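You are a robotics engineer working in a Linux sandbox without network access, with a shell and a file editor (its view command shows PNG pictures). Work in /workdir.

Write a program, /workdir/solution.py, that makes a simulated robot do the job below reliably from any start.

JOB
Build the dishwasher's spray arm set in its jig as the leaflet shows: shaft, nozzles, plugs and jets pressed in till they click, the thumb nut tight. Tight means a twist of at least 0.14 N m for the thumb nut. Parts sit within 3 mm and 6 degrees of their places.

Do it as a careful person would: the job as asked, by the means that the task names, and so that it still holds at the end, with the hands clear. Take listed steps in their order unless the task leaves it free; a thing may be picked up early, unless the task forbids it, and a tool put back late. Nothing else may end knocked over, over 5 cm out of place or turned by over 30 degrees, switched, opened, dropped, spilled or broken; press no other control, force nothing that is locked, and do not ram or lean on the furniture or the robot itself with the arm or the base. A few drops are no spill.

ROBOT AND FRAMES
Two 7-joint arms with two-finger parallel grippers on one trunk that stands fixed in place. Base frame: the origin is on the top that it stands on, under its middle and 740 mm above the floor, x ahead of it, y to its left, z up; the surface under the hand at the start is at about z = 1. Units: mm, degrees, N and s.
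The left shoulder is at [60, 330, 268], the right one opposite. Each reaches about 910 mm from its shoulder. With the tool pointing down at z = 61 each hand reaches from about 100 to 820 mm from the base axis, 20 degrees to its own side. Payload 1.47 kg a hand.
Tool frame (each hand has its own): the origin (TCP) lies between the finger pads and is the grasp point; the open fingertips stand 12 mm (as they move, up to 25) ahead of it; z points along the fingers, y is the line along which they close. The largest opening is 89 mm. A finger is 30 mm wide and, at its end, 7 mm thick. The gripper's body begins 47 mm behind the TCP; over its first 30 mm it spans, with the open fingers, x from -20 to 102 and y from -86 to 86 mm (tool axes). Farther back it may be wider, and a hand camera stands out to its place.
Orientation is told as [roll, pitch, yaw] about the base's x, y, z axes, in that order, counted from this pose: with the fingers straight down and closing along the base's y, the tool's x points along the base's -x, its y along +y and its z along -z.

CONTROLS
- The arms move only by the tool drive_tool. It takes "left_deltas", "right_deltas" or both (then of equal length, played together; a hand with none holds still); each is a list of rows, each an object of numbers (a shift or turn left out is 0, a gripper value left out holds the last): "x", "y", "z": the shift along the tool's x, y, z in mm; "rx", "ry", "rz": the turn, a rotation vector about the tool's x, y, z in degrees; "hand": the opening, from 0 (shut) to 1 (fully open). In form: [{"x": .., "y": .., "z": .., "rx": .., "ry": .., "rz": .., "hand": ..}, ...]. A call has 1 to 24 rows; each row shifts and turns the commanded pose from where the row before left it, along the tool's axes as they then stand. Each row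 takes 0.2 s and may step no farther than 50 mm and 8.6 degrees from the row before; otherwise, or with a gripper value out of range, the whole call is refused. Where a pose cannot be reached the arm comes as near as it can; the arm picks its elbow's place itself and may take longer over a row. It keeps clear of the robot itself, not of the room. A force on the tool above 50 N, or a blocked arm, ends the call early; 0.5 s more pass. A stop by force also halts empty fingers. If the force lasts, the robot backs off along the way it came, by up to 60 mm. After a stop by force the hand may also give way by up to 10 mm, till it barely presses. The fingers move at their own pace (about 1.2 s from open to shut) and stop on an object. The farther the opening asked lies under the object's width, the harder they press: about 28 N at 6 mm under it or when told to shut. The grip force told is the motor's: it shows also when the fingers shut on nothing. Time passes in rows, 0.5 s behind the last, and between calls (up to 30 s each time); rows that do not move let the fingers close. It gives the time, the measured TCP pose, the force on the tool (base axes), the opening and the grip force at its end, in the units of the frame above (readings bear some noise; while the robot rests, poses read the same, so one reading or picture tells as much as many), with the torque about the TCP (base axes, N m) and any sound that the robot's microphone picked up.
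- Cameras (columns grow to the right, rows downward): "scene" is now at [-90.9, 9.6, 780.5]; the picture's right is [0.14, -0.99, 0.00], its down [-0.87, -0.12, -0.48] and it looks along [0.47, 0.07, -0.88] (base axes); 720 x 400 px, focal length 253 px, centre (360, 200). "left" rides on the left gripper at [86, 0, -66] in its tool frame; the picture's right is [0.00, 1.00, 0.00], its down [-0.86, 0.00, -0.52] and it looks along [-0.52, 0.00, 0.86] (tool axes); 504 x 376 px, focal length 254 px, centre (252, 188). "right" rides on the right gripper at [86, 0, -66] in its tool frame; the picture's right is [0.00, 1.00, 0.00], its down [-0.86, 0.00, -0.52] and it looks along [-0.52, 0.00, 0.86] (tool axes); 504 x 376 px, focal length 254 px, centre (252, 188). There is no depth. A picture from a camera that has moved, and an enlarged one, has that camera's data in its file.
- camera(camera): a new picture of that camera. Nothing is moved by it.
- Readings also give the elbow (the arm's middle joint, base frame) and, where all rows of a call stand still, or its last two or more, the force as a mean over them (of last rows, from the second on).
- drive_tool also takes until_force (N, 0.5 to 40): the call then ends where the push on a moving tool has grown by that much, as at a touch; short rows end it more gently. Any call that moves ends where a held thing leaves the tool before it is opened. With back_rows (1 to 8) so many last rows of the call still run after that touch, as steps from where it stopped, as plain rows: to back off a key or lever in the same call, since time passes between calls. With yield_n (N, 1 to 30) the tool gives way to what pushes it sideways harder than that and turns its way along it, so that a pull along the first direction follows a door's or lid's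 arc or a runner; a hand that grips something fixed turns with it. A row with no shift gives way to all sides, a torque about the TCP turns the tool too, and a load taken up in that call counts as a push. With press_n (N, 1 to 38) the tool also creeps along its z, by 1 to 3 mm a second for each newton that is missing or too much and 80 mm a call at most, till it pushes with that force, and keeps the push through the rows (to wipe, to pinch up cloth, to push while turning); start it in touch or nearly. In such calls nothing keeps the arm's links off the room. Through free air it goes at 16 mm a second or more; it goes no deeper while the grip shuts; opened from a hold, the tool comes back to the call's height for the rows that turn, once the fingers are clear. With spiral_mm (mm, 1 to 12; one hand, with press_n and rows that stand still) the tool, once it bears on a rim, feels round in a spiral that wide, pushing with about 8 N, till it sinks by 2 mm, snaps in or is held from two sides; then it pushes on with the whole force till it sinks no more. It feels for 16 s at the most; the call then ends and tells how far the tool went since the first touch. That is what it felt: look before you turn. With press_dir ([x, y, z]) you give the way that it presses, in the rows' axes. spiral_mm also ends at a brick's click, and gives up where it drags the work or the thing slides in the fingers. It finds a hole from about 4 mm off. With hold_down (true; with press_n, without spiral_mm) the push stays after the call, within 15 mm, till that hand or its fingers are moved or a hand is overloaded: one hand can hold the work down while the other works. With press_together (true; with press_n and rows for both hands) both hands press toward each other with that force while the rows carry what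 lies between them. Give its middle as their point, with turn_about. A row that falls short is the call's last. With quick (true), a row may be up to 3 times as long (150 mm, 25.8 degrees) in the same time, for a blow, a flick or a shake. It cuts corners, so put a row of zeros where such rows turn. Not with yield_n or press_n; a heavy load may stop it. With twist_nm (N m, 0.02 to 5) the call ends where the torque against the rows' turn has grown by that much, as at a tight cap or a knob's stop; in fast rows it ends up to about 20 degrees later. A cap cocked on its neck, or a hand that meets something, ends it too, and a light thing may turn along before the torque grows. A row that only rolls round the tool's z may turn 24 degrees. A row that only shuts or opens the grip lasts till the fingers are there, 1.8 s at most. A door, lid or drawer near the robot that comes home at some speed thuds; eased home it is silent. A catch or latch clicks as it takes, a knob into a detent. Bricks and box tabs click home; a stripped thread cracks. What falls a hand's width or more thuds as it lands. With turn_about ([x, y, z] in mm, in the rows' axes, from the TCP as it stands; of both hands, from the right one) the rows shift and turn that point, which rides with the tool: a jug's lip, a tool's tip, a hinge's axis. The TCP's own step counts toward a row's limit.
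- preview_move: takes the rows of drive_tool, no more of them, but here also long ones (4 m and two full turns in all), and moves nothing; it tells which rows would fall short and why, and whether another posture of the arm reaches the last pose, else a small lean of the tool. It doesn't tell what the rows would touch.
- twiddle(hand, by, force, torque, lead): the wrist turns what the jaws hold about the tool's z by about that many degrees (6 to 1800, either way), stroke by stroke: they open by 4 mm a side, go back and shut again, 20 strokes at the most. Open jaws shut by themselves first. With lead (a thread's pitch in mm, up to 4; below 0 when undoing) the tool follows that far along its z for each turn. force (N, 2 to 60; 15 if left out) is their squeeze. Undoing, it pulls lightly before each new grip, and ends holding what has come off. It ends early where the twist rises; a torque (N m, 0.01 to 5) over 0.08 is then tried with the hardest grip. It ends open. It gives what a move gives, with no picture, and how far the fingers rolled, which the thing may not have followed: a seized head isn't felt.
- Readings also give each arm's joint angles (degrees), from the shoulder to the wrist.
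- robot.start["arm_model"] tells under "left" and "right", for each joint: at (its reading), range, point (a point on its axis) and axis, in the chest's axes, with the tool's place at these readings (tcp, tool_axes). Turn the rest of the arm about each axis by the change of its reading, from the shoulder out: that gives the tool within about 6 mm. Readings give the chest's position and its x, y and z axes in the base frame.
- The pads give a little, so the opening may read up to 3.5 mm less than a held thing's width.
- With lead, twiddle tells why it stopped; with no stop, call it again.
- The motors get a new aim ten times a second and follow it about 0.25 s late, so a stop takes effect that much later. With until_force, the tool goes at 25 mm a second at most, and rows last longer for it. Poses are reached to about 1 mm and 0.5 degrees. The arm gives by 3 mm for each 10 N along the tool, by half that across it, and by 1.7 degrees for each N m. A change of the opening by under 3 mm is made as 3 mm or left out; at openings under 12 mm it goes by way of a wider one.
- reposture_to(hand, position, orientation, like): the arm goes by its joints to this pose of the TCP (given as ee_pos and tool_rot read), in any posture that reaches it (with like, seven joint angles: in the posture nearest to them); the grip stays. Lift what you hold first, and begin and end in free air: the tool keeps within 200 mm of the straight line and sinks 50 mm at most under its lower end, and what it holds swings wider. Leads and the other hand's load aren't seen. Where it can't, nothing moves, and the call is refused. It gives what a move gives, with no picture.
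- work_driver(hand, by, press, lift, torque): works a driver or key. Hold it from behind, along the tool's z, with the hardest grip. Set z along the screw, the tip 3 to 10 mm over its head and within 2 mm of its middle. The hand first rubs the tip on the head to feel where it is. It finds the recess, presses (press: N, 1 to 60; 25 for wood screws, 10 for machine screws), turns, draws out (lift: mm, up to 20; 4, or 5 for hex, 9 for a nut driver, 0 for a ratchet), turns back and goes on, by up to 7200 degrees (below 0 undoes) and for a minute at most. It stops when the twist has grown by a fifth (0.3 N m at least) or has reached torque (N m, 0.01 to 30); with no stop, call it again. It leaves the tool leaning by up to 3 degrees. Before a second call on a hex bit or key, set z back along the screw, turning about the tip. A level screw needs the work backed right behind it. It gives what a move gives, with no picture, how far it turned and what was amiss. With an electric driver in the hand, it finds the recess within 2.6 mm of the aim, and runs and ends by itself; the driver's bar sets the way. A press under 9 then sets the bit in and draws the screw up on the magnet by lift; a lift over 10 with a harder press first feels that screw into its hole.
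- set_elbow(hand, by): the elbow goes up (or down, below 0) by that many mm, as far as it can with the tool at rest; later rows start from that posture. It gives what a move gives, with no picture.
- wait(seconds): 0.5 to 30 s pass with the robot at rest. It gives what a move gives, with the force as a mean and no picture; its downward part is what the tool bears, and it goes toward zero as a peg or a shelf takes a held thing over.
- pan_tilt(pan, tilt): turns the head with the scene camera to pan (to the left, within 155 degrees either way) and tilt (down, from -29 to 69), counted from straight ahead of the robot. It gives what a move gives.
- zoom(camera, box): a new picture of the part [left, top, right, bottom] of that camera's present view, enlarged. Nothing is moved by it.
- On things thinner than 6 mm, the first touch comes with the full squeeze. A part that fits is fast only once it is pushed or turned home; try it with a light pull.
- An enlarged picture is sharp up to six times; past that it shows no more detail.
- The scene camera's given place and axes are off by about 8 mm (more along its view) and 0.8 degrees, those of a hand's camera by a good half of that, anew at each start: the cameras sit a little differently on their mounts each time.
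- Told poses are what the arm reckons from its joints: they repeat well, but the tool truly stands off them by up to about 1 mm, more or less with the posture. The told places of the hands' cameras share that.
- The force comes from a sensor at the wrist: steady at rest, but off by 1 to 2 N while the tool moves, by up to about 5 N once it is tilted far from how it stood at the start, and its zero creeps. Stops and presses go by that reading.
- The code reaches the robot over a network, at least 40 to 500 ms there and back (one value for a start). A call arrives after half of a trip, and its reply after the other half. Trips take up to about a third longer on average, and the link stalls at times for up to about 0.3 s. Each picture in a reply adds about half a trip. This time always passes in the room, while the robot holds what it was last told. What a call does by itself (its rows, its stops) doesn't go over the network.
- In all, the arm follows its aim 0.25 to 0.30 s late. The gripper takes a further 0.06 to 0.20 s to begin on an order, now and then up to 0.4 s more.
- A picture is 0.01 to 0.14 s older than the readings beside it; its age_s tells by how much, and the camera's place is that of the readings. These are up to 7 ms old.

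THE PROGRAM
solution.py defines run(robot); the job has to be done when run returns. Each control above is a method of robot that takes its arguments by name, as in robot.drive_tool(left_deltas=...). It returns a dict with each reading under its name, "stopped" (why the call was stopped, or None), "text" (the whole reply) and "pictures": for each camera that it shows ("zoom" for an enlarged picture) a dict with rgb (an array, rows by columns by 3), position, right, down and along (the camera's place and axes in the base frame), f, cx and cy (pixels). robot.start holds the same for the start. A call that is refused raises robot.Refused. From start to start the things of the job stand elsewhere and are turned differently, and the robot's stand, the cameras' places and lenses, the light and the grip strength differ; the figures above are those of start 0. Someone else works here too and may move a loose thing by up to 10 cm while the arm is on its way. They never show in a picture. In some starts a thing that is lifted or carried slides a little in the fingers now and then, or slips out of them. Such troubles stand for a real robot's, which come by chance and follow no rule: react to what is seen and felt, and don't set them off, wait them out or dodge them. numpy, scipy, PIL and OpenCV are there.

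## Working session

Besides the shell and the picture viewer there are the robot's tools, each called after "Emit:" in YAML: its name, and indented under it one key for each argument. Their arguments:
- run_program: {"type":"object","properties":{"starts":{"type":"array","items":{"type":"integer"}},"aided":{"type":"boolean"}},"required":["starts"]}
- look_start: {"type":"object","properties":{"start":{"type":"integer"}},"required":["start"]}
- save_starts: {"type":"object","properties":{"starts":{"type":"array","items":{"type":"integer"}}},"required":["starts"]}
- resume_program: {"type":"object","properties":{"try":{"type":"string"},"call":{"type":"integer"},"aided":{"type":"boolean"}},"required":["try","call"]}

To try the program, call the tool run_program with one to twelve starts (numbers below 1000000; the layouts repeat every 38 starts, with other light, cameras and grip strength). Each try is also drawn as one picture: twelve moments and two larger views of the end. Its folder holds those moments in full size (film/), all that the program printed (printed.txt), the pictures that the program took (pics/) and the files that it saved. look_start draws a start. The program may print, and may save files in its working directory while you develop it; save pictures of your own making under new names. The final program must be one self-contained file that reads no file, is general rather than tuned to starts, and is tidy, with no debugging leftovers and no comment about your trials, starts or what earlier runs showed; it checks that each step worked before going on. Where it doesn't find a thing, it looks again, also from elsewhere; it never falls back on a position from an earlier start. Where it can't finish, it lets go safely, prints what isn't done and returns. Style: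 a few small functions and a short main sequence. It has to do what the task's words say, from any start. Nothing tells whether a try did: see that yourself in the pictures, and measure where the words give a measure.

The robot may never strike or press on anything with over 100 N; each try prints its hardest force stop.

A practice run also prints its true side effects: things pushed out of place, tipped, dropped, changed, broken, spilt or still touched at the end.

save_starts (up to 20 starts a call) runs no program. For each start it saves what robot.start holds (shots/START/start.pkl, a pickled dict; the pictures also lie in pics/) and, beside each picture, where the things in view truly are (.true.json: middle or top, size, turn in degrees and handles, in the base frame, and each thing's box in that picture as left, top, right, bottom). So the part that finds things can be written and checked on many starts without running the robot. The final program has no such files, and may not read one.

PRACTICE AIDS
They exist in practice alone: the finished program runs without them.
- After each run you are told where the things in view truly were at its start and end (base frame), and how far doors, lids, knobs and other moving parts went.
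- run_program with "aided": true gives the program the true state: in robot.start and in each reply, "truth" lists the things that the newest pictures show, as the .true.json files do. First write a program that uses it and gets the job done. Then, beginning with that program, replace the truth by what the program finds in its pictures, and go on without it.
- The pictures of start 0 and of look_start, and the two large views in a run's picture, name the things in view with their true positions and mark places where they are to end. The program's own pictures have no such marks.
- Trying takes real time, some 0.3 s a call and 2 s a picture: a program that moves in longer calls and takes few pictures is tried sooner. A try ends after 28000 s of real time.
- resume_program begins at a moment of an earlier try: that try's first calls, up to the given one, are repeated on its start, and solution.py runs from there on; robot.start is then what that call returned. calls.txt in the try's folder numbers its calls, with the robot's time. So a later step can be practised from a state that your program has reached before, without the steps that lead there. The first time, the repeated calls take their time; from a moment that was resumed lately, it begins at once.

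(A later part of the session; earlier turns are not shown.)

```bash
cd /workdir && cat src/d_shapes.py src/e_vision.py
```

```text
# ---------------------------------------------------------------- shapes

def line_edges(corners, spacing):
    """Points along a line of corners, each with its direction."""
    rows = []
    for a, b in itertools.pairwise(np.array(corners, float)):
        count = max(1, round(length(b - a) / spacing))
        rows += [(*a + (b - a) * (i + 0.5) / count, *(b - a) / length(b - a)) for i in range(count)]
    return np.array(rows)


def circle_edges(radius, z, x=0, y=0, spacing=1.5):
    angles = np.linspace(0, 2 * np.pi, round(2 * np.pi * radius / spacing), endpoint=False)
    return np.array([(x + radius * c, y + radius * s, z, -s, c, 0) for c, s in zip(np.cos(angles), np.sin(angles))])


def rectangle_edges(x, y, z, spacing):
    return line_edges([(x, y, z), (-x, y, z), (-x, -y, z), (x, -y, z), (x, y, z)], spacing)


class Shape:
    """The edges by which a thing is known in a picture.

    `side` and `bore` are the (radius, height) corners of a turned part; `boxes` hide what is behind them;
    `bulk` lists the boxes that the arms keep out of.
    """

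    def __init__(self, edges=(), side=(), bore=(), boxes=(), middle=None, bulk=()):
        self.side, self.bore = np.reshape(side, (-1, 2)), np.reshape(bore, (-1, 2))
        self.edges = np.vstack([*edges, *(circle_edges(*corner) for corner in (*side, *bore))])
        self.boxes = [block(np.eye(4), *corners) for corners in boxes]
        self.height = self.edges[:, 2].max()
        self.middle = (0, 0, (self.edges[:, 2].min() + self.height) / 2 if middle is None else middle)
        self.extent = 60 if len(side) else 300
        self.bulk = [*boxes, *bulk]
        if len(side):
            radius = self.side[:, 0].max()
            self.bulk.append(((-radius, -radius, 0), (radius, radius, self.height)))

    def underside(self, tilt):
        """How far its lowest point is above its origin when it is tilted about its y axis."""
        return (self.edges[:, :3] @ frame(y=tilt)[2, :3]).min(initial=0)

    def inside(self, points):
        inside = distance_to(self.boxes, points) < -0.1
        if len(self.side):
            radius, z = length(points[..., :2]), points[..., 2]
            outer = np.interp(z, self.side[:, 1], self.side[:, 0], 0, 0)
            inner = np.interp(z, self.bore[:, 1], self.bore[:, 0], -1, -1) if len(self.bore) else -1
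            inside |= (inner + 0.05 < radius) & (radius < outer - 0.05)
        return inside

    def seen_from(self, eye):
        """The edges and outlines in view from a point in the thing's own axes."""
        edges = [self.edges]
        for (r0, z0), (r1, z1) in itertools.pairwise(self.side):
            if z1 - z0 > 1.5:
                cosine = (r0 + (r1 - r0) * (eye[2] - z0) / (z1 - z0)) / (length(eye[:2]) + 1e-6)
                for angle in np.arctan2(eye[1], eye[0]) + np.arccos(cosine) * np.array((1, -1)) if abs(cosine) < 1 else ():
                    c, s = np.cos(angle), np.sin(angle)
                    edges.append(line_edges([(r0 * c, r0 * s, z0), (r1 * c, r1 * s, z1)], 1 + self.height / 80))
        edges = np.vstack(edges)
        rays = (eye - edges[:, :3]) / length(eye - edges[:, :3])[:, None]
        steps = np.linspace(0.7, np.sqrt(1.5 * self.height), 24)[:, None, None] ** 2
        return edges[~self.inside(edges[:, :3] + steps * rays).any(0)]


def finger_shape(width):
    """The borders of both pads against the background, in tool axes."""
    tip, edges = fingertip(width), []
    for y in (-width / 2 - 0.75, width / 2 + 0.75):
        edges += [line_edges([(-15, y, tip - 34), (-15, y, tip - 5)], 1), line_edges([(-10, y, tip), (10, y, tip)], 1)]
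    return Shape(edges)


def bar_shape(border, holes, height):
    """A flat thing along its y axis, known by its top: a quarter of its border and its holes (x, y, radius)."""
    mirrors = list(itertools.product((1, -1), repeat=2))
    edges = [line_edges([(a * x, b * y, height) for x, y in border], 4) for a, b in mirrors]
    edges += [circle_edges(r, height, x, y, 2) for x, y, r in {(a * x, b * y, r) for x, y, r in holes for a, b in mirrors}]
    across, along = np.transpose(border)
    ends = np.linspace(0, along[-1], 4)
    return Shape(edges, bulk=[((-x, -y, 0), (x, y, height)) for x, y in zip(np.interp(ends, along, across), ends[1:])])


def jig_shape():
    edges = [rectangle_edges(38, 220, 14, 6), rectangle_edges(24, 24, 26, 2), rectangle_edges(15.5, 15.5, 26, 2)]
    edges += [circle_edges(5, 14.5, x, y, 2) for x in (-28, 28) for y in (-100, 100)]
    return Shape(edges, boxes=JIG_BOXES, middle=14)


def shaft_shape():
    edges = [rectangle_edges(14.6, 14.6, 0, 1.5), rectangle_edges(14.3, 14.3, 20, 1.5)]
    edges += [line_edges([(x, y, 0), (x, y, 20)], 1.5) for x in (-14.6, 14.6) for y in (-14.6, 14.6)]
    return Shape(edges, [(6, 20), (6, 106), (4, 108), (4, 121.5), (3, 123)],
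                 boxes=[((-14.6, -14.6, 0), (14.6, 14.6, 20))], middle=15)


@dataclass(eq=False)
class Kind:
    """A kind of thing: it is `width` wide between the fingers, whose tips go down to `grip` over its foot."""
    name: str
    shape: Shape
    width: float = 0
    grip: float = 0
    colour: str = 'steel'
    rests: tuple = (0,)
    count: int = 1

    @property
    def symmetry(self):
        """The least turn about its axis that makes no difference."""
        return 180 if not len(self.shape.side) else 90 if self.shape.boxes else 1


JIG_BOXES = [((-40, -222, 0), (40, 222, 14)), ((-24, -24, 14), (24, 24, 26)),
             ((-24, 168, 14), (24, 180, 63)), ((-24, -180, 14), (24, -168, 63)),
             ((-17.5, 204, 14), (17.5, 216, 107)), ((-17.5, -216, 14), (17.5, -204, 107))]
JIG = Kind('jig', jig_shape())
LEAFLET = Kind('leaflet', Shape([line_edges([(0, -210, 120), (0, -210, 0), (0, 210, 0), (0, 210, 120)], 6)],
                                middle=0, bulk=[((-3, -214, 0), (200, 214, 302))]))
NOZZLE_HOLDER = Kind('nozzle holder', bar_shape([(45, 0), (45, 85), (40, 90), (0, 90)], [(22.5, 22.5, 5), (22.5, 67.5, 5)], 16))
JET_HOLDER = Kind('jet holder', bar_shape([(20, 0), (20, 85), (15, 90), (0, 90)], [(0, 22.5, 4), (0, 67.5, 4)], 16))
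WASH_ARM = Kind('wash arm', bar_shape([(25, 0), (25, 22), (14.7, 183), (9, 190), (0, 190)],
                                      [(0, 0, 6.5), (0, 45, 5), (0, 85, 5), (0, 125, 5), (0, 167, 7)], 20), 50, 12)
RINSE_ARM = Kind('rinse arm', bar_shape([(14.5, 0), (14.5, 20), (8.5, 214), (5, 220), (0, 220)],
                                        [(0, 0, 6.5), (0, 75, 4), (0, 165, 4)], 16), 29, 4)
SHAFT = Kind('shaft', shaft_shape(), 12, 80, 'steel', (0, 96))
RING = Kind('seal ring', Shape((), [(14.1, 0.4), (14.1, 7.6)], [(6.4, 1), (6.4, 7), (7.4, 8)]), 28, 2.5, 'red', (0, 90))
BUSH = Kind('bush', Shape((), [(11.9, 0.4), (11.9, 9.6)], [(6.4, 1), (6.4, 9), (7.4, 10)]), 24, 3, 'white', (0, 90), 2)
SLEEVE = Kind('sleeve', Shape((), [(10.7, 0.2), (10.7, 23.8)], [(6.4, 1), (6.4, 23), (7.4, 24)]), 22, 9, 'black', (0, 90))
NUT = Kind('thumb nut', Shape((), [(10.5, 0), (10.5, 5), (14.7, 5), (14.7, 15.8), (13.8, 17.2)], [(4.2, 0), (4.2, 17.2)]), 30, 6, 'steel', (0, 90, 180))
PLUG = Kind('plug', Shape((), [(5.2, 0), (6.7, 1.6), (6.7, 7.8), (10.25, 7.8), (10.25, 19.7), (8.45, 22)]), 20.7, 13, 'black', (0, 60, 90, 180), 2)
NOZZLE = Kind('nozzle', Shape((), [(3.2, 0), (4.7, 1.6), (4.7, 8), (8, 8), (8, 18.7), (5.6, 22)], [(3.25, 22)]), 16, 12, 'blue', (0, 65, 90, 129, 180), 6)
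JET = Kind('jet', Shape((), [(2.2, 0), (3.7, 1.6), (3.7, 8), (7, 8), (7, 17.3), (4.6, 21)], [(1.9, 21)]), 14, 11.5, 'brass', (0, 65, 90, 129, 180), 4)
LONG_THINGS = (WASH_ARM, RINSE_ARM, NOZZLE_HOLDER, JET_HOLDER)
STEMMED = (PLUG, NOZZLE, JET)
SMALL_PARTS = (SHAFT, RING, BUSH, SLEEVE, NUT, *STEMMED)


# ---------------------------------------------------------------- seeing

MOUNT = frame((86.4, 0, -66.4), z=90, x=-31.1)
WIDE = np.array([504, 376])


def sample(image, pixels):
    if not pixels.size:
        return np.zeros(pixels.shape[:-1] + image.shape[2:])
    flat = pixels.reshape(-1, pixels.shape[-2], 2).astype(np.float32)
    return cv2.remap(image, flat, None, cv2.INTER_LINEAR).reshape(pixels.shape[:-1] + image.shape[2:])


class Picture:
    """A hand camera's picture with the camera's pose."""

    def __init__(self, arm, data):
        told = frame(data['position'])
        told[:3, :3] = np.transpose([data['right'], data['down'], data['along']])
        told[:3, 3] += (arm.pose - told @ inverse(MOUNT))[:3, 3]
        self.tool, self.pose = told @ inverse(MOUNT), told @ arm.camera_error
        self.eye, self.to_camera = self.pose[:3, 3], inverse(self.pose)
        self.f, self.centre = data['f'], np.array([data['cx'], data['cy']]) - 0.5
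        self.rgb = np.asarray(data['rgb'], np.float32)
        self.clear, self.screens = np.ones(self.rgb.shape[:2], np.float32), []
        balls = finger_balls(arm.width)
        for side, (a, b) in itertools.product((-1, 1), ((0, 9), (7, 12))):
            corners = balls[a:b, None, :3] + balls[a:b, None, 3:] * list(itertools.product((-1, 1), repeat=3))
            self.cover(self.clear, moved(self.tool, corners.reshape(-1, 3) * (1, side, 1)))
        self.slopes, self.grain = slopes(self.rgb, 1.0 if self.f > 400 else 0.6)

    def project(self, points):
        local = moved(self.to_camera, points)
        return local[..., :2] / np.maximum(local[..., 2:], 5) * self.f + self.centre

    def scale(self, points):
        """Pixels to a millimetre at these points."""
        return self.f / np.maximum(moved(self.to_camera, points)[..., 2], 5)

    def ground(self, pixels, z):
        """The points at height z that the pixels show."""
        flat = (pixels - self.centre) / self.f
        rays = flat @ self.pose[:3, :2].T + self.pose[:3, 2]
        return self.eye + rays * (z - self.eye[2]) / np.minimum(rays[..., 2:], -1e-3)

    def cover(self, mask, points):
        cv2.fillConvexPoly(mask, cv2.convexHull(self.project(points).round().astype(np.int32)), 0)

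    def masked(self, blocks, z):
        """The same picture, less those places at height z that the blocks hide."""
        other = copy.copy(self)
        pixels = np.mgrid[1.5:WIDE[0]:4, 1.5:WIDE[1]:4].T
        behind = hidden(blocks, self.eye, self.ground(pixels, z)).astype(np.float32)
        other.clear = self.clear * (cv2.resize(behind, WIDE) < 0.5)
        return other

    def behind(self, blocks):
        """The same picture, in which no edge is sought that the blocks hide."""
        other = copy.copy(self)
        other.screens = blocks
        return other

    def unmasked(self):
        """The same picture, with the fingers left in."""
        other = copy.copy(self)
        other.clear = np.ones_like(self.clear)
        return other

    def outline(self, shape, pose):
        """A posed shape's edges in view: their own points, their pixels and the normals there."""
        edges = shape.seen_from(moved(inverse(pose), self.eye))
        edges = edges[~hidden(self.screens, self.eye, moved(pose, edges[:, :3]))]
        pixels = self.project(moved(pose, edges[:, :3]))
        along = self.project(moved(pose, edges[:, :3] + 0.1 * edges[:, 3:])) - pixels
        keep = np.unique((pixels / self.scale(moved(pose, shape.middle))).round(), axis=0, return_index=True)[1]
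        return edges[keep, :3], pixels[keep], (along[:, ::-1] * (1, -1) / (length(along)[:, None] + 1e-9))[keep]

    def edges_near(self, shape, pose, reach):
        """For each point of the outline in the clear, the likeliest edge within `reach` mm and its strength."""
        points, pixels, normals = self.outline(shape, pose)
        keep = sample(self.clear, pixels) > 0.99
        if not keep.any():
            return points[keep], pixels[keep], normals[keep], np.zeros(0)
        points, pixels, normals = points[keep], pixels[keep], normals[keep]
        stride = np.maximum(reach * self.scale(moved(pose, points)), 2.5)[:, None] * normals / 15
        steps = np.arange(-15, 16)[:, None]
        slope = sample(self.slopes, pixels + steps[..., None] * stride)
        across = (slope[..., :2] * doubled(normals)).sum(-1)
        strength, power = across / (slope[..., 2] + self.grain), np.sqrt(np.abs(across + slope[..., 2]))
        peak = (power > np.roll(power, 1, 0)) & (power >= np.roll(power, -1, 0)) & (np.abs(steps) < 15)
        merit = peak * np.maximum(strength, 0) * power ** 0.3 * np.exp(-(steps / 14) ** 2)
        found = pixels + steps[merit.argmax(0)] * stride
        low, top, high = np.sqrt(sample(self.slopes, found + np.array([-1, 0, 1])[:, None, None] * normals)[..., 2])
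        found += np.clip((high - low) / np.maximum(2 * (2 * top - low - high), 1e-6), -0.5, 0.5)[:, None] * normals
        return points, found, normals, (strength * (merit > 0))[merit.argmax(0), np.arange(len(points))]


def doubled(normals):
    """Directions with their angle doubled, so that opposite ones are alike."""
    return np.stack([normals[:, 0] ** 2 - normals[:, 1] ** 2, 2 * normals[:, 0] * normals[:, 1]], -1)


def slopes(rgb, blur):
    """Per pixel the gradient's doubled direction and its power, and the power that mere grain has."""
    smooth = cv2.GaussianBlur(rgb, (0, 0), blur)
    light = 32 * (cv2.GaussianBlur(rgb, (0, 0), 6 * blur) + 30)
    x, y = cv2.Scharr(smooth, -1, 1, 0) / light, cv2.Scharr(smooth, -1, 0, 1) / light
    xx, yy, xy = (x * x).sum(2), (y * y).sum(2), (x * y).sum(2)
    return np.dstack([xx - yy, 2 * xy, xx + yy]), 6 * np.percentile(xx + yy, 40) + 5e-5


def fit(shape, pose, pictures, slack, reach, axes=None):
    """Fits a shape to the edges in the pictures; gives its pose and the share of its outline that was found.

    `slack` tells how freely it may shift along and turn about `axes`: unless given, the base's at its middle.
    """
    axes = frame(moved(pose, shape.middle)) if axes is None else axes
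    local, change = inverse(axes) @ pose, np.zeros(6)

    def posed(change):
        return axes @ nudge(change * slack) @ local

    def misses(change):
        pose = posed(change)
        return np.concatenate([((picture.project(moved(pose, points)) - pixels) * normals).sum(1)
                               for picture, (points, pixels, normals, _) in zip(pictures, found)])

    for span in np.geomspace(reach, 0.5, 3 + int(reach) // 2):
        found = [picture.edges_near(shape, posed(change), span) for picture in pictures]
        strength = np.concatenate([each[3] for each in found])
        if len(strength) < 15:
            return pose, 0
        scale = np.concatenate([picture.scale(moved(pose, each[0])) for picture, each in zip(pictures, found)])
        jacobian = np.transpose([(misses(change + 0.01 * unit) - misses(change)) / 0.01 for unit in np.eye(6)])
        for tolerance in (span, span / 2, span / 3, span / 3):
            miss = misses(change)
            weighted = jacobian.T * strength / (1 + (miss / np.maximum(tolerance * scale, 0.5)) ** 2) / 4
            change -= np.linalg.solve(weighted @ jacobian + np.eye(6), weighted @ miss + change)
    return posed(change), np.mean(strength * np.exp(-(misses(change) / np.maximum(0.55 * scale, 1)) ** 2))


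def match(picture, guesses, span):
    """Slides each guess (shape, pose, ...) by up to `span` mm over the table to where its edges agree best.

    Gives (agreement, shape, pose, ...) for each, best first.
    """
    centre = np.median([moved(pose, shape.middle) for shape, pose, *_ in guesses], 0)
    cell, templates = max(0.6, 1 / picture.scale(centre), span / 250), []
    for shape, pose, *_ in guesses:
        _, pixels, normals = picture.outline(shape, pose)
        spots = picture.ground(pixels, centre[2])[:, :2]
        along = picture.ground(pixels + normals[:, ::-1] * (0.1, -0.1), centre[2])[:, :2] - spots
        cells = ((spots - centre[:2]) / cell).round().astype(int)
        keep = length(cells) * cell < shape.extent
        templates.append((cells[keep], -doubled(along / (length(along)[:, None] + 1e-9))[keep]))
    half, slide = max(np.abs(cells).max(initial=1) for cells, _ in templates), int(span / cell)
    steps = cell * np.arange(-half - slide, half + slide + 1)
    pixels = picture.project(centre + np.stack(np.meshgrid(steps, steps, 0), -1)[:, :, 0])
    rgb = cv2.GaussianBlur(picture.rgb, (0, 0), 0.4 * cell * picture.scale(centre))
    slope, grain = slopes(sample(rgb, pixels), 0.7)
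    clear = cv2.erode(sample(picture.clear, pixels), np.ones((5, 5)))
    field, results = slope[..., :2] * (clear / (slope[..., 2] + 3 * grain))[..., None], []
    for (shape, pose, *rest), (cells, directions) in zip(guesses, templates):
        template = np.zeros((2 * half + 1, 2 * half + 1, 2), np.float32)
        np.add.at(template, tuple(cells.T[::-1] + half), directions / (len(cells) + 30))
        _, agreement, _, (x, y) = cv2.minMaxLoc(cv2.matchTemplate(field, template, cv2.TM_CCORR))
        results.append((agreement, shape, frame(((x - slide) * cell, (y - slide) * cell, 0)) @ pose, *rest))
    return sorted(results, key=lambda result: -result[0])


def calibrate(arm, shots):
    """Finds how the camera really sits on the hand, from the open fingers in several of its pictures."""
    arm.camera_error = np.eye(4)
    picture = Picture(arm, dict(shots[0], rgb=np.mean([shot['rgb'] for shot in shots], 0))).unmasked()
    pads, axes = finger_shape(arm.width), picture.tool @ frame((0, 0, fingertip(arm.width)))
    axes[:3, :3] = picture.pose[:3, :3]
    guesses = [(pads, frame(axes[:3, 2] * depth) @ picture.tool) for depth in range(-20, 21, 2)]
    fits = [fit(pads, guess[2], [picture], (9, 9, 9, 0, 0, 1.5), 2, axes) for guess in match(picture, guesses, 25)[:6]]
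    seen, support = max(fits, key=lambda result: result[1])
    arm.camera_error = picture.to_camera @ picture.tool @ inverse(seen) @ picture.pose
    return support


def coloured(rgb, colour):
    """Which pixels may be of this colour, in any light."""
    r, g, b = np.moveaxis(rgb, -1, 0) + 6
    return {'steel': r < 1.5 * b,
            'blue': (b > 1.35 * r) & (b > 1.15 * g),
            'brass': (r > 1.5 * b) & (g > 1.3 * b) & (r > 0.95 * g),
            'red': (r > 1.5 * g) & (r > 1.5 * b) & (g < 1.3 * b),
            'black': (r + g + b < 330) & (np.ptp(rgb, axis=-1) < 10 + 0.12 * g) & (g < 0.54 * (r + b) + 2),
            'white': (r + g + b > 200) & (np.ptp(rgb, axis=-1) < 0.3 * g)}[colour]


def has_colour(picture, kind, pose):
    """Whether enough of a posed part has the colour of its kind."""
    pixels = picture.outline(kind.shape, pose)[1]
    pixels = 0.8 * pixels + 0.2 * pixels.mean(0)
    return np.mean(coloured(sample(picture.rgb, pixels), kind.colour) * sample(picture.clear, pixels)) > 0.28


def rest_pose(kind, foot, turn, tilt):
    """The pose of a part that rests, turned and tilted like this, with its middle over a point."""
    pose = frame(foot, z=turn, y=tilt)
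    pose[:2, 3] -= (pose[:3, :3] @ kind.shape.middle)[:2]
    return raised(pose, -kind.shape.underside(tilt))


def resting(kind, foot):
    """The poses in which a part can come to rest over a point; on a thing with holes it may lean in one."""
    for tilt in (*kind.rests, 30) if kind in STEMMED and foot[2] > 15 else kind.rests:
        turns = range(0, 360, 12) if tilt % 180 else [0]
        for turn in range(0, 360 if tilt else 90, 5) if kind is SHAFT else turns:
            yield rest_pose(kind, foot, turn, tilt)


def identify(pictures, foot, kinds, span=14):
    """The part that the last close picture shows within `span` mm of a point: its support, kind and pose.

    Earlier pictures of it help to tell which way it lies.
    """
    *earlier, picture = pictures
    near = picture.project(foot + (0, 0, 10) + np.mgrid[-span:span, -span:span, :1].T[0])
    results = [(0, 0, None, None)]
    for kind in kinds:
        if np.sum(coloured(sample(picture.rgb, near), kind.colour) * sample(picture.clear, near)) < 30:
            continue
        guesses = match(picture, [(kind.shape, pose) for pose in resting(kind, foot)], span)
        tried = []
        for agreement, shape, pose in guesses:
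            tried.append(round(pose[2, 2], 2))
            if (agreement > max(0.12, 0.6 * guesses[0][0]) and (len(tried) < 5 or tried.count(tried[-1]) == 1)
                    and has_colour(picture, kind, pose)):
                pose, support = fit(shape, pose, [picture], (3, 3, 0, 1, 1, 8), 1.5)
                support *= 1 if kind in STEMMED else 0.82 if abs(pose[2, 2]) > 0.9 else 0.68
                total = support + sum(fit(shape, pose, [other], (1, 1, 0, 0, 0, 2), 2.5)[1] for other in earlier)
                results.append((total, support, kind, pose))
    return max(results, key=lambda result: result[0])[1:]


def seek(picture, shape, poses, span, least=0.62):
    """Finds a long thing within `span` mm of one of the poses; gives its pose, or None if it is not in plain view."""
    results = [(least, None)]
    for agreement, _, guess in match(picture, [(shape, pose) for pose in poses], span)[:3]:
        pose, _ = fit(shape, guess, [picture], (5, 5, 0, 0, 0, 3), 4)
        if sample(picture.clear, picture.outline(shape, pose)[1]).mean() > 0.6:
            _, support = fit(shape, pose, [picture], (3, 3, 2, 1, 1, 1), 3)
            results.append((max(support, (support + agreement) / 2), pose))
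    return max(results, key=lambda result: result[0])[1]


def blobs(picture):
    """Points over the table where something small has edges on all sides, the plainest first."""
    field = picture.slopes[..., :2] / (picture.slopes[..., 2:] + 2 * picture.grain)
    pixels, sides = np.mgrid[:WIDE[0], :WIDE[1]].T, []
    scale = picture.scale(picture.ground(pixels, 12))[..., None]
    for angle in np.radians(range(0, 360, 30)):
        way = np.array([np.cos(angle), np.sin(angle)])
        edge = cv2.GaussianBlur(np.maximum(field @ doubled(way[None])[0], 0) ** 2, (0, 0), 1.4)
        sides.append(np.max([sample(edge, pixels + radius * scale * way) for radius in range(5, 20, 2)], 0))
    closed = cv2.GaussianBlur(np.sort(sides, 0)[:5].mean(0), (0, 0), 2) * picture.clear
    rows, columns = np.nonzero((closed == ndimage.maximum_filter(closed, 13)) & (closed > 0.06))
    order = np.argsort(-closed[rows, columns])
    return picture.ground(np.transpose([columns, rows])[order], 12)
```

```bash
cd /workdir && cat src/f_bench.py
```

```text
# ---------------------------------------------------------------- the bench

FAR = 2000
FOUND = 0.42
TABLE = block(np.eye(4), (-FAR, -FAR, -100), (FAR, FAR, -8))
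MAST = [*pillar((0, 0, 0), 50, 60), block(np.eye(4), (-110, -28, 84), (74, 28, 108)),
        block(frame(y=-7), (-35, -25, 0), (25, 25, 800), 10)]
# Measured from the jig: the 2 mm mats; then the walls and what stands at the next workplace, which the arms keep out of.
MATS = [((-156, -423, -FAR), (174, 423, FAR)), ((-156, -FAR, -FAR), (174, -441, FAR))]
SURROUNDINGS = [((-FAR, 585, 0), (FAR, FAR, FAR)), ((375, -FAR, 0), (FAR, FAR, FAR)),
                ((-105, -FAR, 0), (-10, -458, 12)), ((-150, -FAR, 0), (32, -470, 12)),
                ((55, -FAR, 0), (176, -500, 57)), ((-110, -FAR, 0), (0, -540, 36)),
                ((-200, -FAR, 0), (400, -700, 130)), ((170, -FAR, 0), (400, -750, 270))]


@dataclass(eq=False)
class Thing:
    kind: Kind
    pose: np.ndarray
    pictures: tuple = ()
    mounted: bool = False

    @property
    def middle(self):
        return moved(self.pose, self.kind.shape.middle)

    def blocks(self, margin=0):
        return [block(self.pose, low, high, margin) for low, high in self.kind.shape.bulk]


class Bench(Mover):
    """Knows what lies where, and looks for what it does not know."""

    def __init__(self, robot):
        super().__init__(robot)
        self.things, self.room, self.unknown, self.suspects, self.bad_grasps, self.clicks = [], [], [], [], [], 0
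        self.jig = self.mats = self.spots = self.doubt = None

    def call(self, control, **arguments):
        reply = super().call(control, **arguments)
        heard = str(reply.get('heard'))
        self.clicks += heard.count('snap') + heard.count('click') - heard.count('pop')
        for arm in self.arms:
            part = arm.held
            if part and (arm.width < 0.5 * part.kind.width or 'left the tool' in str(reply['stopped'])):
                part.pose = arm.pose @ arm.hold
                arm.carry(None)
                self.forget(part)
                raise Failed(f'the {part.kind.name} slipped out of the fingers')
        return reply

    def blocks(self, skip=None):
        return [TABLE, *MAST, *self.room, *self.unknown, *self.clutter(skip)]

    def clutter(self, skip=None, margin=0):
        return [each for thing in self.things if thing is not skip for each in thing.blocks(margin)]

    def columns(self):
        return [each for arm in self.arms for each in pillar(arm.base, 62, 300)]

    def loose(self, kind):
        return [thing for thing in self.things if thing.kind is kind and not thing.mounted]

    def flat_things(self):
        return [thing for thing in self.things if thing.kind in (JIG, *LONG_THINGS)]

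    def ledges(self):
        """Points along the tops of the jig, the bars and the holders, where a dropped part may land."""
        return [moved(thing.pose, (0, y, thing.kind.shape.middle[2])) for thing in self.flat_things()
                for y in (-50, 50, -150, 150) if abs(y) < thing.kind.shape.edges[:, 1].max()]

    def foot(self, point):
        """The point under this one, on the table, on the mat or on top of a flat thing."""
        tops = [thing.middle[2] for thing in self.flat_things()
                if distance_to(thing.blocks(), np.array([*point[:2], thing.middle[2] - 1])) < 0]
        return np.array([*point[:2], max([2.0 * (distance_to(self.mats, point) < 0), *(z for z in tops if z < point[2] - 2)])])

    def picture(self, arm, point=None, size=0):
        """The whole view of an arm's camera, or an enlarged one that is `size` mm high around a point."""
        if point is None:
            return Picture(arm, self.robot.camera(camera=arm.name)['pictures'][arm.name])
        lens = self.robot.start['pictures'][arm.name]['f']
        local = moved(inverse(arm.pose @ MOUNT @ arm.camera_error), point)
        half = WIDE / 2 * np.clip(size * lens / local[2] / WIDE[1], 1 / 6, 0.9)
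        centre = np.clip(WIDE / 2 + lens * local[:2] / local[2], half, WIDE - half)
        box = np.round([*centre - half, *centre + half], 1).tolist()
        return Picture(arm, self.robot.zoom(camera=arm.name, box=box)['pictures']['zoom'])

    def portrait(self, arm, thing):
        return self.picture(arm) if thing.kind in LONG_THINGS else self.picture(arm, thing.middle, 75)

    def blind(self, tool, point, skip=None):
        """How much of the space around a point is hidden from the camera of a tool at this pose."""
        around = np.add(point, [(0, 0, -5), (10, 0, 0), (-10, 0, 0), (0, 10, 0), (0, -10, 0)])
        return np.mean(hidden(MAST + self.columns() + self.clutter(skip), (tool @ MOUNT)[:3, 3], around))

    def look(self, point, distance, slants, skip=None):
        """Brings a hand's camera to a new place with a clear view of a point; gives that arm."""
        options = []
        for (rank, slant), turn in itertools.product(enumerate(slants), range(0, 360, 30)):
            tool = frame(point, z=turn, y=slant - 31, x=180) @ frame(-moved(MOUNT, (0, 0, distance)))
            stale = any(difference(tool, arm.pose) < 80 for arm in self.arms)
            options.append(Option([tool], 0.7 * rank + 9 * self.blind(tool, point, skip) + 3 * stale + 0.5 * self.random.random()))
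        return self.begin(self.rank(options, OPEN), OPEN).arm

    def find_jig(self):
        """Looks along the bench for the jig and the leaflet behind it, staying high until they are known."""
        left = self.arms[0]
        centres, radii, _ = left.balls(left.q[None], left.width)
        wall = max(500, (centres[0, :, 1] + radii).max() + 10)
        self.unknown = [block(np.eye(4), low, (FAR, FAR, top)) for low, top in
                        (((150, -FAR, 0), 140), ((580, -FAR, 0), 270), ((720, -FAR, 0), FAR), ((-FAR, wall, 0), FAR))]
        between = np.mean([arm.pose[1, 3] for arm in self.arms])
        for aside in (0, 150, -150, 60, -300, -60):
            point = (350, np.clip(between + aside, -300, 330), 0)
            picture = self.picture(self.look(point, 470, (0, 15, 30)))
            pose = seek(picture, JIG.shape, [frame(point, z=turn) for turn in range(-20, 21)], 280)
            if pose is not None:
                return pose
        raise Failed('the jig was not found')

    def find_leaflet(self):
        guesses = [self.jig.pose @ frame((225, 0, 0), z=turn, y=25) for turn in range(-8, 9)]
        self.unknown = self.unknown[:1] + [block(self.jig.pose @ frame((165, 0, 0), y=25), (0, -280, 0), (200, 280, 310))]
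        for ahead in (130, 150, 110, 90):
            picture = self.picture(self.look(moved(self.jig.pose, (ahead, 0, 0)), 400, (0, 15, 30)))
            pose = seek(picture, LEAFLET.shape, guesses, 60)
            if pose is not None:
                self.things.append(Thing(LEAFLET, pose))
                self.unknown.pop()
                return

    def survey(self):
        """Calibrates the cameras, finds the jig and looks over the whole workplace around it."""
        for arm in self.arms:
            calibrate(arm, [self.robot.start['pictures'][arm.name]])
        self.jig = Thing(JIG, self.find_jig(), mounted=True)
        self.things.append(self.jig)
        x, y, _ = origin = self.jig.pose[:3, 3]
        self.mats, self.room = ([block(frame(origin), *corners) for corners in boxes] for boxes in (MATS, SURROUNDINGS))
        self.find_leaflet()
        self.spots = np.mgrid[10:x + 350:20, y - 495:y + 570:20, 12:13].reshape(3, -1).T
        self.doubt = np.zeros(len(self.spots))
        self.take_stock()
        self.find(SHAFT)
        self.unknown.pop(0)

    def take_stock(self):
        """Looks over the whole table afresh, and a second time while anything of the set is lacking."""
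        self.things = [thing for thing in self.things if thing.mounted or thing.kind not in SMALL_PARTS]
        for looks in range(16):
            kinds = [thing.kind for thing in self.things]
            if looks >= 8 and all(kinds.count(kind) >= kind.count for kind in SMALL_PARTS + LONG_THINGS):
                break
            self.doubt += {0: 1, 10: 0.3}.get(looks, 0)
            self.explore(340 if looks < 8 or all(kind in kinds for kind in LONG_THINGS) else 420)

    def explore(self, distance=340):
        """Looks at the piece of the table that is least known."""
        taken = distance_to(MAST + self.columns() + self.room + self.clutter(), self.spots) < 6
        nearness = np.exp(-(length(self.spots[::3, None] - self.spots) / 130) ** 2)
        best = np.argmax(nearness @ (self.doubt * ~taken))
        self.doubt *= 1 - 0.5 * nearness[best]
        try:
            self.scan(self.look(self.spots[3 * best] * (1, 1, 0), distance, (0, 15, 30, 45)))
        except NoWay:
            pass

    def scan(self, arm):
        """Adds the things that are new in the view of an arm's camera."""
        centres, radii, rank = arm.balls(arm.q[None], arm.width)
        own = [block(frame(centre), (0, 0, 0), (0, 0, 0), 0.75 * radius) for centre, radius in zip(centres[0, rank < 4], radii)]
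        behind = block(np.eye(4), (-FAR, -FAR, 0), (-40, FAR, 30))
        fixed = [behind, *self.columns(), *MAST, *self.room]
        wide = self.picture(arm).masked(own + fixed, 10)
        centre = wide.ground(WIDE / 2, 2)
        for kind in LONG_THINGS:
            if not any(thing.kind is kind for thing in self.things):
                guesses = [frame(centre, z=turn) for turn in np.arange(-90, 90, 1.5)]
                pose = seek(wide.masked(self.clutter(), 18), kind.shape, guesses, 260, 0.62 if kind is JET_HOLDER else 0.53)
                self.things += [Thing(kind, pose)] if pose is not None else []
        wide = wide.masked(self.clutter(margin=3), 12)
        seen = sample(cv2.erode(wide.clear, np.ones((9, 9)), borderValue=0), wide.project(self.spots))
        self.doubt *= 1 - 0.95 * seen * np.exp(-(length(self.spots - centre) / 330) ** 4)
        for point in blobs(wide)[:16]:
            if not hidden(self.clutter(margin=3), wide.eye, point):
                close = self.picture(arm, point, 100)
                support, kind, pose = identify([close], self.foot(point), SMALL_PARTS, 16)
                if support > FOUND and distance_to(fixed + self.clutter(), moved(pose, kind.shape.middle)) > 3:
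                    self.things.append(Thing(kind, pose, (close,)))

    def search(self, ledge, kind):
        """Looks for a dropped part around a point on top of a flat thing."""
        picture = self.picture(self.look(ledge + (0, 0, 10), 260, (25, 40, 10)), ledge, 140)
        known = [each for thing in self.things if thing.kind in SMALL_PARTS for each in thing.blocks(1)]
        support, _, pose = identify([picture.masked(known, ledge[2])], ledge, [kind], 60)
        if support > FOUND + 0.04 and abs(self.foot(moved(pose, kind.shape.middle))[2] - ledge[2]) < 1:
            self.things.append(Thing(kind, pose, (picture,)))
            self.suspects = []

    def find(self, kind):
        """A loose part of this kind: first one that lies in the way, then one that stands near the hand at work."""
        for tries in range(20):
            while self.suspects and kind in SMALL_PARTS:
                self.search(self.suspects.pop(0), kind)
            if self.loose(kind):
                hand = min((arm.pose[:3, 3] for arm in self.arms), key=lambda place: place[2])
                return min(self.loose(kind), key=lambda thing: (self.foot(thing.middle)[2] < 5,
                                                                length(thing.middle - hand) + 10 * tilt_of(thing.pose)))
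            if tries % 8 == 6:
                self.take_stock()
            else:
                self.explore()
            self.suspects = self.ledges() if tries % 8 == 4 and not self.loose(kind) else []
        raise Missing(f'no {kind.name} was found')

    def forget(self, thing):
        """Notes that a thing is no longer where it was, and is most likely near there."""
        def away(points):
            return length((points - thing.middle)[..., :2])

        self.things = [other for other in self.things if other is not thing]
        self.doubt += 0.03 + 4 * np.exp(-(away(self.spots) / 110) ** 2)
        self.suspects = sorted((ledge for ledge in self.ledges() if away(ledge) < 110 and ledge[2] < thing.middle[2] - 3), key=away)

    def refresh(self, arm, thing):
        """Takes a loose thing's pose from a new picture; tells whether it is still there."""
        if thing.kind in LONG_THINGS:
            picture = self.picture(arm).masked(self.clutter(thing), thing.middle[2])
            level = frame(self.foot(thing.middle), z=heading(thing.pose[:, 0]))
            guess = match(picture, [(thing.kind.shape, level @ frame(z=turn)) for turn in (-1, 0, 1)], 12)[0][2]
            pose, support = fit(thing.kind.shape, guess, [picture], (3, 3, 1, 0.3, 0.3, 2), 3)
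        else:
            picture = self.picture(arm, thing.middle, 90)
            kinds = (PLUG, SLEEVE) if thing.kind.colour == 'black' else (thing.kind,)
            support, kind, pose = identify([*thing.pictures, picture], self.foot(thing.middle), kinds)
            support *= kind is thing.kind
        if support > FOUND:
            thing.pose, thing.pictures = pose, (*thing.pictures[-1:], picture)
        return support > FOUND
```

```bash
cd /workdir && cat src/g_job.py
```

```text
# ---------------------------------------------------------------- taking and putting down

HOVER = 55
ROOM = 14
STAND_UP = (-64, -58, -52, -45)


def grasp(kind, lean=0, tilts=(0,), roll=0):
    """The tool's pose in a part's axes, leaning so far and clear of the table at each tilt of the part.

    Rolled sideways, the fingers go as low as they can.
    """
    pad = frame((0, 0, 5 if roll else kind.grip + (2 if lean else 5)), x=roll) @ frame(y=lean, x=180)
    corners = [(x, y, 0) for x in (-10, 10) for y in (-kind.width / 2 - 10, kind.width / 2 + 10)]
    for tilt in tilts:
        up = frame(y=tilt)[2, :3]
        pad[:3, 3] += max(0, 6.5 + kind.shape.underside(tilt) - min(moved(pad, corners) @ up)) * up
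    return pad @ frame((0, 0, 5 - fingertip(kind.width)))


def grasps(part, straight):
    """Tool poses that take a part, with their costs: along its axis, or in any way that lets it be put down better."""
    kind = part.kind
    if tilt_of(part.pose) > 20:
        return [] if straight else grasps_lying(part)
    ways = [(0, 0)] if straight else [(lean, 0) for lean in (0, -12, 12, -24, 24, 33, -38, -52, -64)]
    ways += [(24, 7), (-52, -4)] if kind.grip > 5 and not straight else []
    most = 0 if straight else {WASH_ARM: 12, RINSE_ARM: 18}.get(kind, 0)
    return [(part.pose @ frame(z=turn) @ frame((shift, 0, 0)) @ grasp(kind, lean, roll=roll),
             abs(lean) / 15 + abs(shift) / 4 + (roll / 8) ** 2)
            for turn in ((-90, 90) if kind in LONG_THINGS else range(0, 360, 15))
            for roll in range(-most, most + 1, 6) for lean, shift in ways]


def grasps_lying(part):
    """Ways to take a part that has fallen over, so as to stand it up or else to lay it on its side."""
    tilt = tilt_of(part.pose)
    turns = [heading(part.pose[:, 2])] if tilt < 160 else range(0, 360, 30)
    ways = [(0, lean, 0) for lean in STAND_UP] + [(90, lean, 0) for lean in range(-140, -50, 10)]
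    ways += [(90, lean, 180) for lean in range(-120, -50, 10)]
    return [(frame(part.pose[:3, 3], z=turn, y=tilt) @ grasp(part.kind, lean, [tilt, after]) @ frame(z=flip),
             after / 10 + abs(lean + 90) / 20) for turn in turns for after, lean, flip in ways if abs(lean + tilt) < 65]


def backed(pose, distance=HOVER):
    return pose @ frame((0, 0, -distance))


def run_up(pose):
    return [backed(pose), backed(pose, 25), pose]


def ways_to_take(bench, part, arms, straight):
    """The grasps that an arm can make, best first, and the opening for them: a narrow one only where it helps."""
    options = [Option(run_up(pose), cost + 6 * bench.blind(backed(pose), part.middle, part)
                      + sum(3 for bad in bench.bad_grasps if difference(bad, pose) < 5))
               for pose, cost in grasps(part, straight)]
    widths = part.kind.width + ROOM, part.kind.width + ROOM / 2
    wide, narrow = (bench.rank(options, width, arms if straight else None, bench.blocks(part)) for width in widths)
    return (wide, widths[0]) if wide and all(wide[0].cost < option.cost + 2 for option in narrow) else (narrow, widths[1])


def dislodge(bench, part):
    """Pinches a part that no proper grasp fits, in any way, and lifts it a little way into the open."""
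    points, floor = moved(part.pose, part.kind.shape.edges[:, :3]), bench.foot(part.middle)
    width = 6 + (part.kind.width if part.kind in (SHAFT, *LONG_THINGS) else 2 * length((points - floor)[:, :2]).max())
    obstacles = bench.blocks(part)[1:] + bench.columns()
    shift = frame(max((way * frame(z=turn)[:3, 0] for way in (25, 50, 80) for turn in range(0, 360, 15)),
                      key=lambda shift: min(50, distance_to(obstacles, points + shift).min()) - 0.15 * length(shift)))
    options = []
    for turn, aside, lean, high in itertools.product(range(0, 360, 15), (0, -6, 6, -11, 11), (0, -40), (0, 1)):
        pad = frame((*floor[:2], max(floor[2] + 7.5, high * (points[:, 2].max() + 2))), z=heading(part.pose[:, 1]) + turn)
        pose = pad @ frame((aside, 0, -lean / 8), y=lean, x=180) @ frame((0, 0, 5 - fingertip(20)))
        options.append(Option([backed(pose), pose, backed(pose, 30), shift @ backed(pose, 30), shift @ pose],
                              abs(aside) / 3 - lean / 20 + 5 * high + 2 * (turn % 90 > 0)))
    option = bench.begin(bench.rank(options, width, None, bench.blocks(part)), width)
    bench.drive(option.arm, option.poses[1], 3, until_force=6)
    bench.grip(option.arm, 0)
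    for pose in option.poses[2:]:
        if bench.drive(option.arm, pose, 2, until_force=6):
            break
    bench.grip(option.arm, width)
    bench.drive(option.arm, backed(option.arm.aim, 30), 20)


def approach(bench, part, arms):
    """Brings an open hand in front of a part, if it can one of `arms` and straight; gives the arm and its grasp."""
    for _ in range(4):
        for straight in (True, False):
            ranked, width = ways_to_take(bench, part, arms, straight)
            if ranked:
                break
        if ranked:
            arm, tilt = bench.begin(ranked, width).arm, tilt_of(part.pose)
            bench.call('wait', seconds=0.5)
        if ranked and bench.refresh(arm, part):
            poses = [pose for pose, _ in grasps(part, straight) if difference(backed(pose), arm.pose) < 12]
            if poses and abs(tilt_of(part.pose) - tilt) < 20:
                return arm, min(poses, key=lambda pose: difference(backed(pose), arm.pose))
        elif not bench.refresh(bench.look(part.middle, 230, (35, 20, 50), part), part):
            raise Failed(f'the {part.kind.name} is not where it was seen')
        elif not ways_to_take(bench, part, arms, False)[0]:
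            dislodge(bench, part)
            break
    raise Failed(f'no grasp fits the {part.kind.name} as it lay')


def pick(bench, part, arms):
    """Takes a part up from the table; gives the arm that holds it."""
    try:
        arm, pose = approach(bench, part, arms)
        bench.drive(arm, backed(pose, HOVER - 8))
        bench.drive(arm, pose, 5, until_force=8)
        if difference(arm.pose, pose) < 2.8:
            bench.grip(arm, 0)
        if abs(arm.width - part.kind.width + 0.7) > max(2.2, 0.11 * part.kind.width):
            bench.grip(arm, part.kind.width + ROOM / 2)
            bench.drive(arm, backed(pose))
            bench.bad_grasps.append(pose)
            raise Failed(f'the fingers missed the {part.kind.name}')
    except Failed:
        bench.forget(part)
        raise
    bench.things.remove(part)
    arm.carry(part)
    bench.drive(arm, raised(backed(pose, HOVER - 15), 20), 15)
    return arm


def check_hold(arm, picture):
    """Finds in a picture how the part sits between the fingers, even if it slid or swung; tells how well."""
    kind, view = arm.held.kind, picture.unmasked()
    pad, held = picture.tool @ frame((0, 0, fingertip(arm.width) - 5)), picture.tool @ arm.hold
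    pose, support = fit(kind.shape, held, [view], (1.5, 0.3, 0.1, 0.3, 2, 1), 2.5, pad)
    if kind in SMALL_PARTS and (support < 0.5 or length(moved(pose - held, (0, 0, kind.grip))) > 1.4):
        slid = [(kind.shape, pad @ frame((0, 0, slide), y=swing) @ inverse(pad) @ held)
                for slide in range(-12, 9) for swing in range(-35, 36, 5)]
        fits = [fit(kind.shape, guess, [view], (0.1, 0.3, 3, 0.3, 4, 1), 2.5, pad) for _, _, guess in match(view, slid, 0)[:4]]
        pose, support = max([(pose, support - 0.1), *fits], key=lambda result: result[1])
    arm.hold = inverse(picture.tool) @ pose
    return support


def release(bench, arm):
    """Opens the fingers a little and draws them back; gives the part where they left it."""
    part = arm.held
    part.pose, part.pictures = arm.pose @ arm.hold, ()
    arm.carry(None)
    bench.grip(arm, part.kind.width + 8)
    bench.drive(arm, raised(backed(arm.aim), 5), 20)
    return part


def free_spots(bench, arms):
    """Level places on the table with room around them, in easy reach of one of the arms, each with a cost."""
    spots, blocks = bench.spots, bench.blocks()[1:] + bench.columns()
    room = np.minimum(distance_to(blocks, spots), distance_to(blocks, spots + (0, 0, 180)) - 60)
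    reach = np.min([np.abs(length(spots - arm.base) - 450) for arm in arms], 0)
    merit = np.minimum(room, 70) - 0.2 * reach + 20 * (distance_to(bench.mats, spots) < 0) - 30 * np.minimum(bench.doubt, 1)
    merit[(np.abs(distance_to(bench.mats, spots)) < 25) | (room < 35) | (reach > 260)] = -np.inf
    for _ in range(10):
        if merit.max() > -np.inf:
            best = spots[merit.argmax()]
            yield bench.foot(best), -merit.max() / 30
            merit[length(spots - best) < 70] = -np.inf


def put_down(bench, arm, arms):
    """Puts the held part where one of the arms can take it better: upright if the grip allows it, else on its side."""
    kind, ahead = arm.held.kind, inverse(arm.hold)[:3, 2]
    options, obstacles = [], bench.blocks()[1:] + bench.columns()
    spots = [*free_spots(bench, arms), (bench.foot(arm.held.middle), 2)]
    for tilt in (0,) if kind in LONG_THINGS else (0, 90):
        now = inverse(arm.hold @ frame(z=heading(ahead) if tilt else 0))
        then = grasp(kind, STAND_UP[0] if tilt else 0, [tilt, 0]) @ frame(z=90 * (kind in LONG_THINGS))
        places = [(rest_pose(kind, spot, heading(arm.held.pose[:, 0]) + turn, tilt), cost + tilt / 5)
                  for spot, cost in spots for turn in range(0, 360, 30)]
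        later = [Option(run_up(place @ then)) for place, _ in places]
        handy = {id(option.poses) for option in bench.rank(later, kind.width + ROOM, None if tilt else arms)}
        for (place, cost), option in zip(places, later):
            pose = place @ now
            if tilt_of(pose) > 105 and distance_to(obstacles, moved(pose, np.array(arm.load)[:, :3])).min() > 8:
                options.append(Option([raised(pose, 50), pose, raised(backed(pose), 5)], cost + 8 * (id(option.poses) not in handy)))
    pose = bench.begin(bench.rank(options, kind.width + 8, [arm])).poses[1]
    bench.drive(arm, raised(pose, 10), 15)
    bench.drive(arm, raised(pose, -4), 0.6, until_force=3)
    bench.things.append(release(bench, arm))
```

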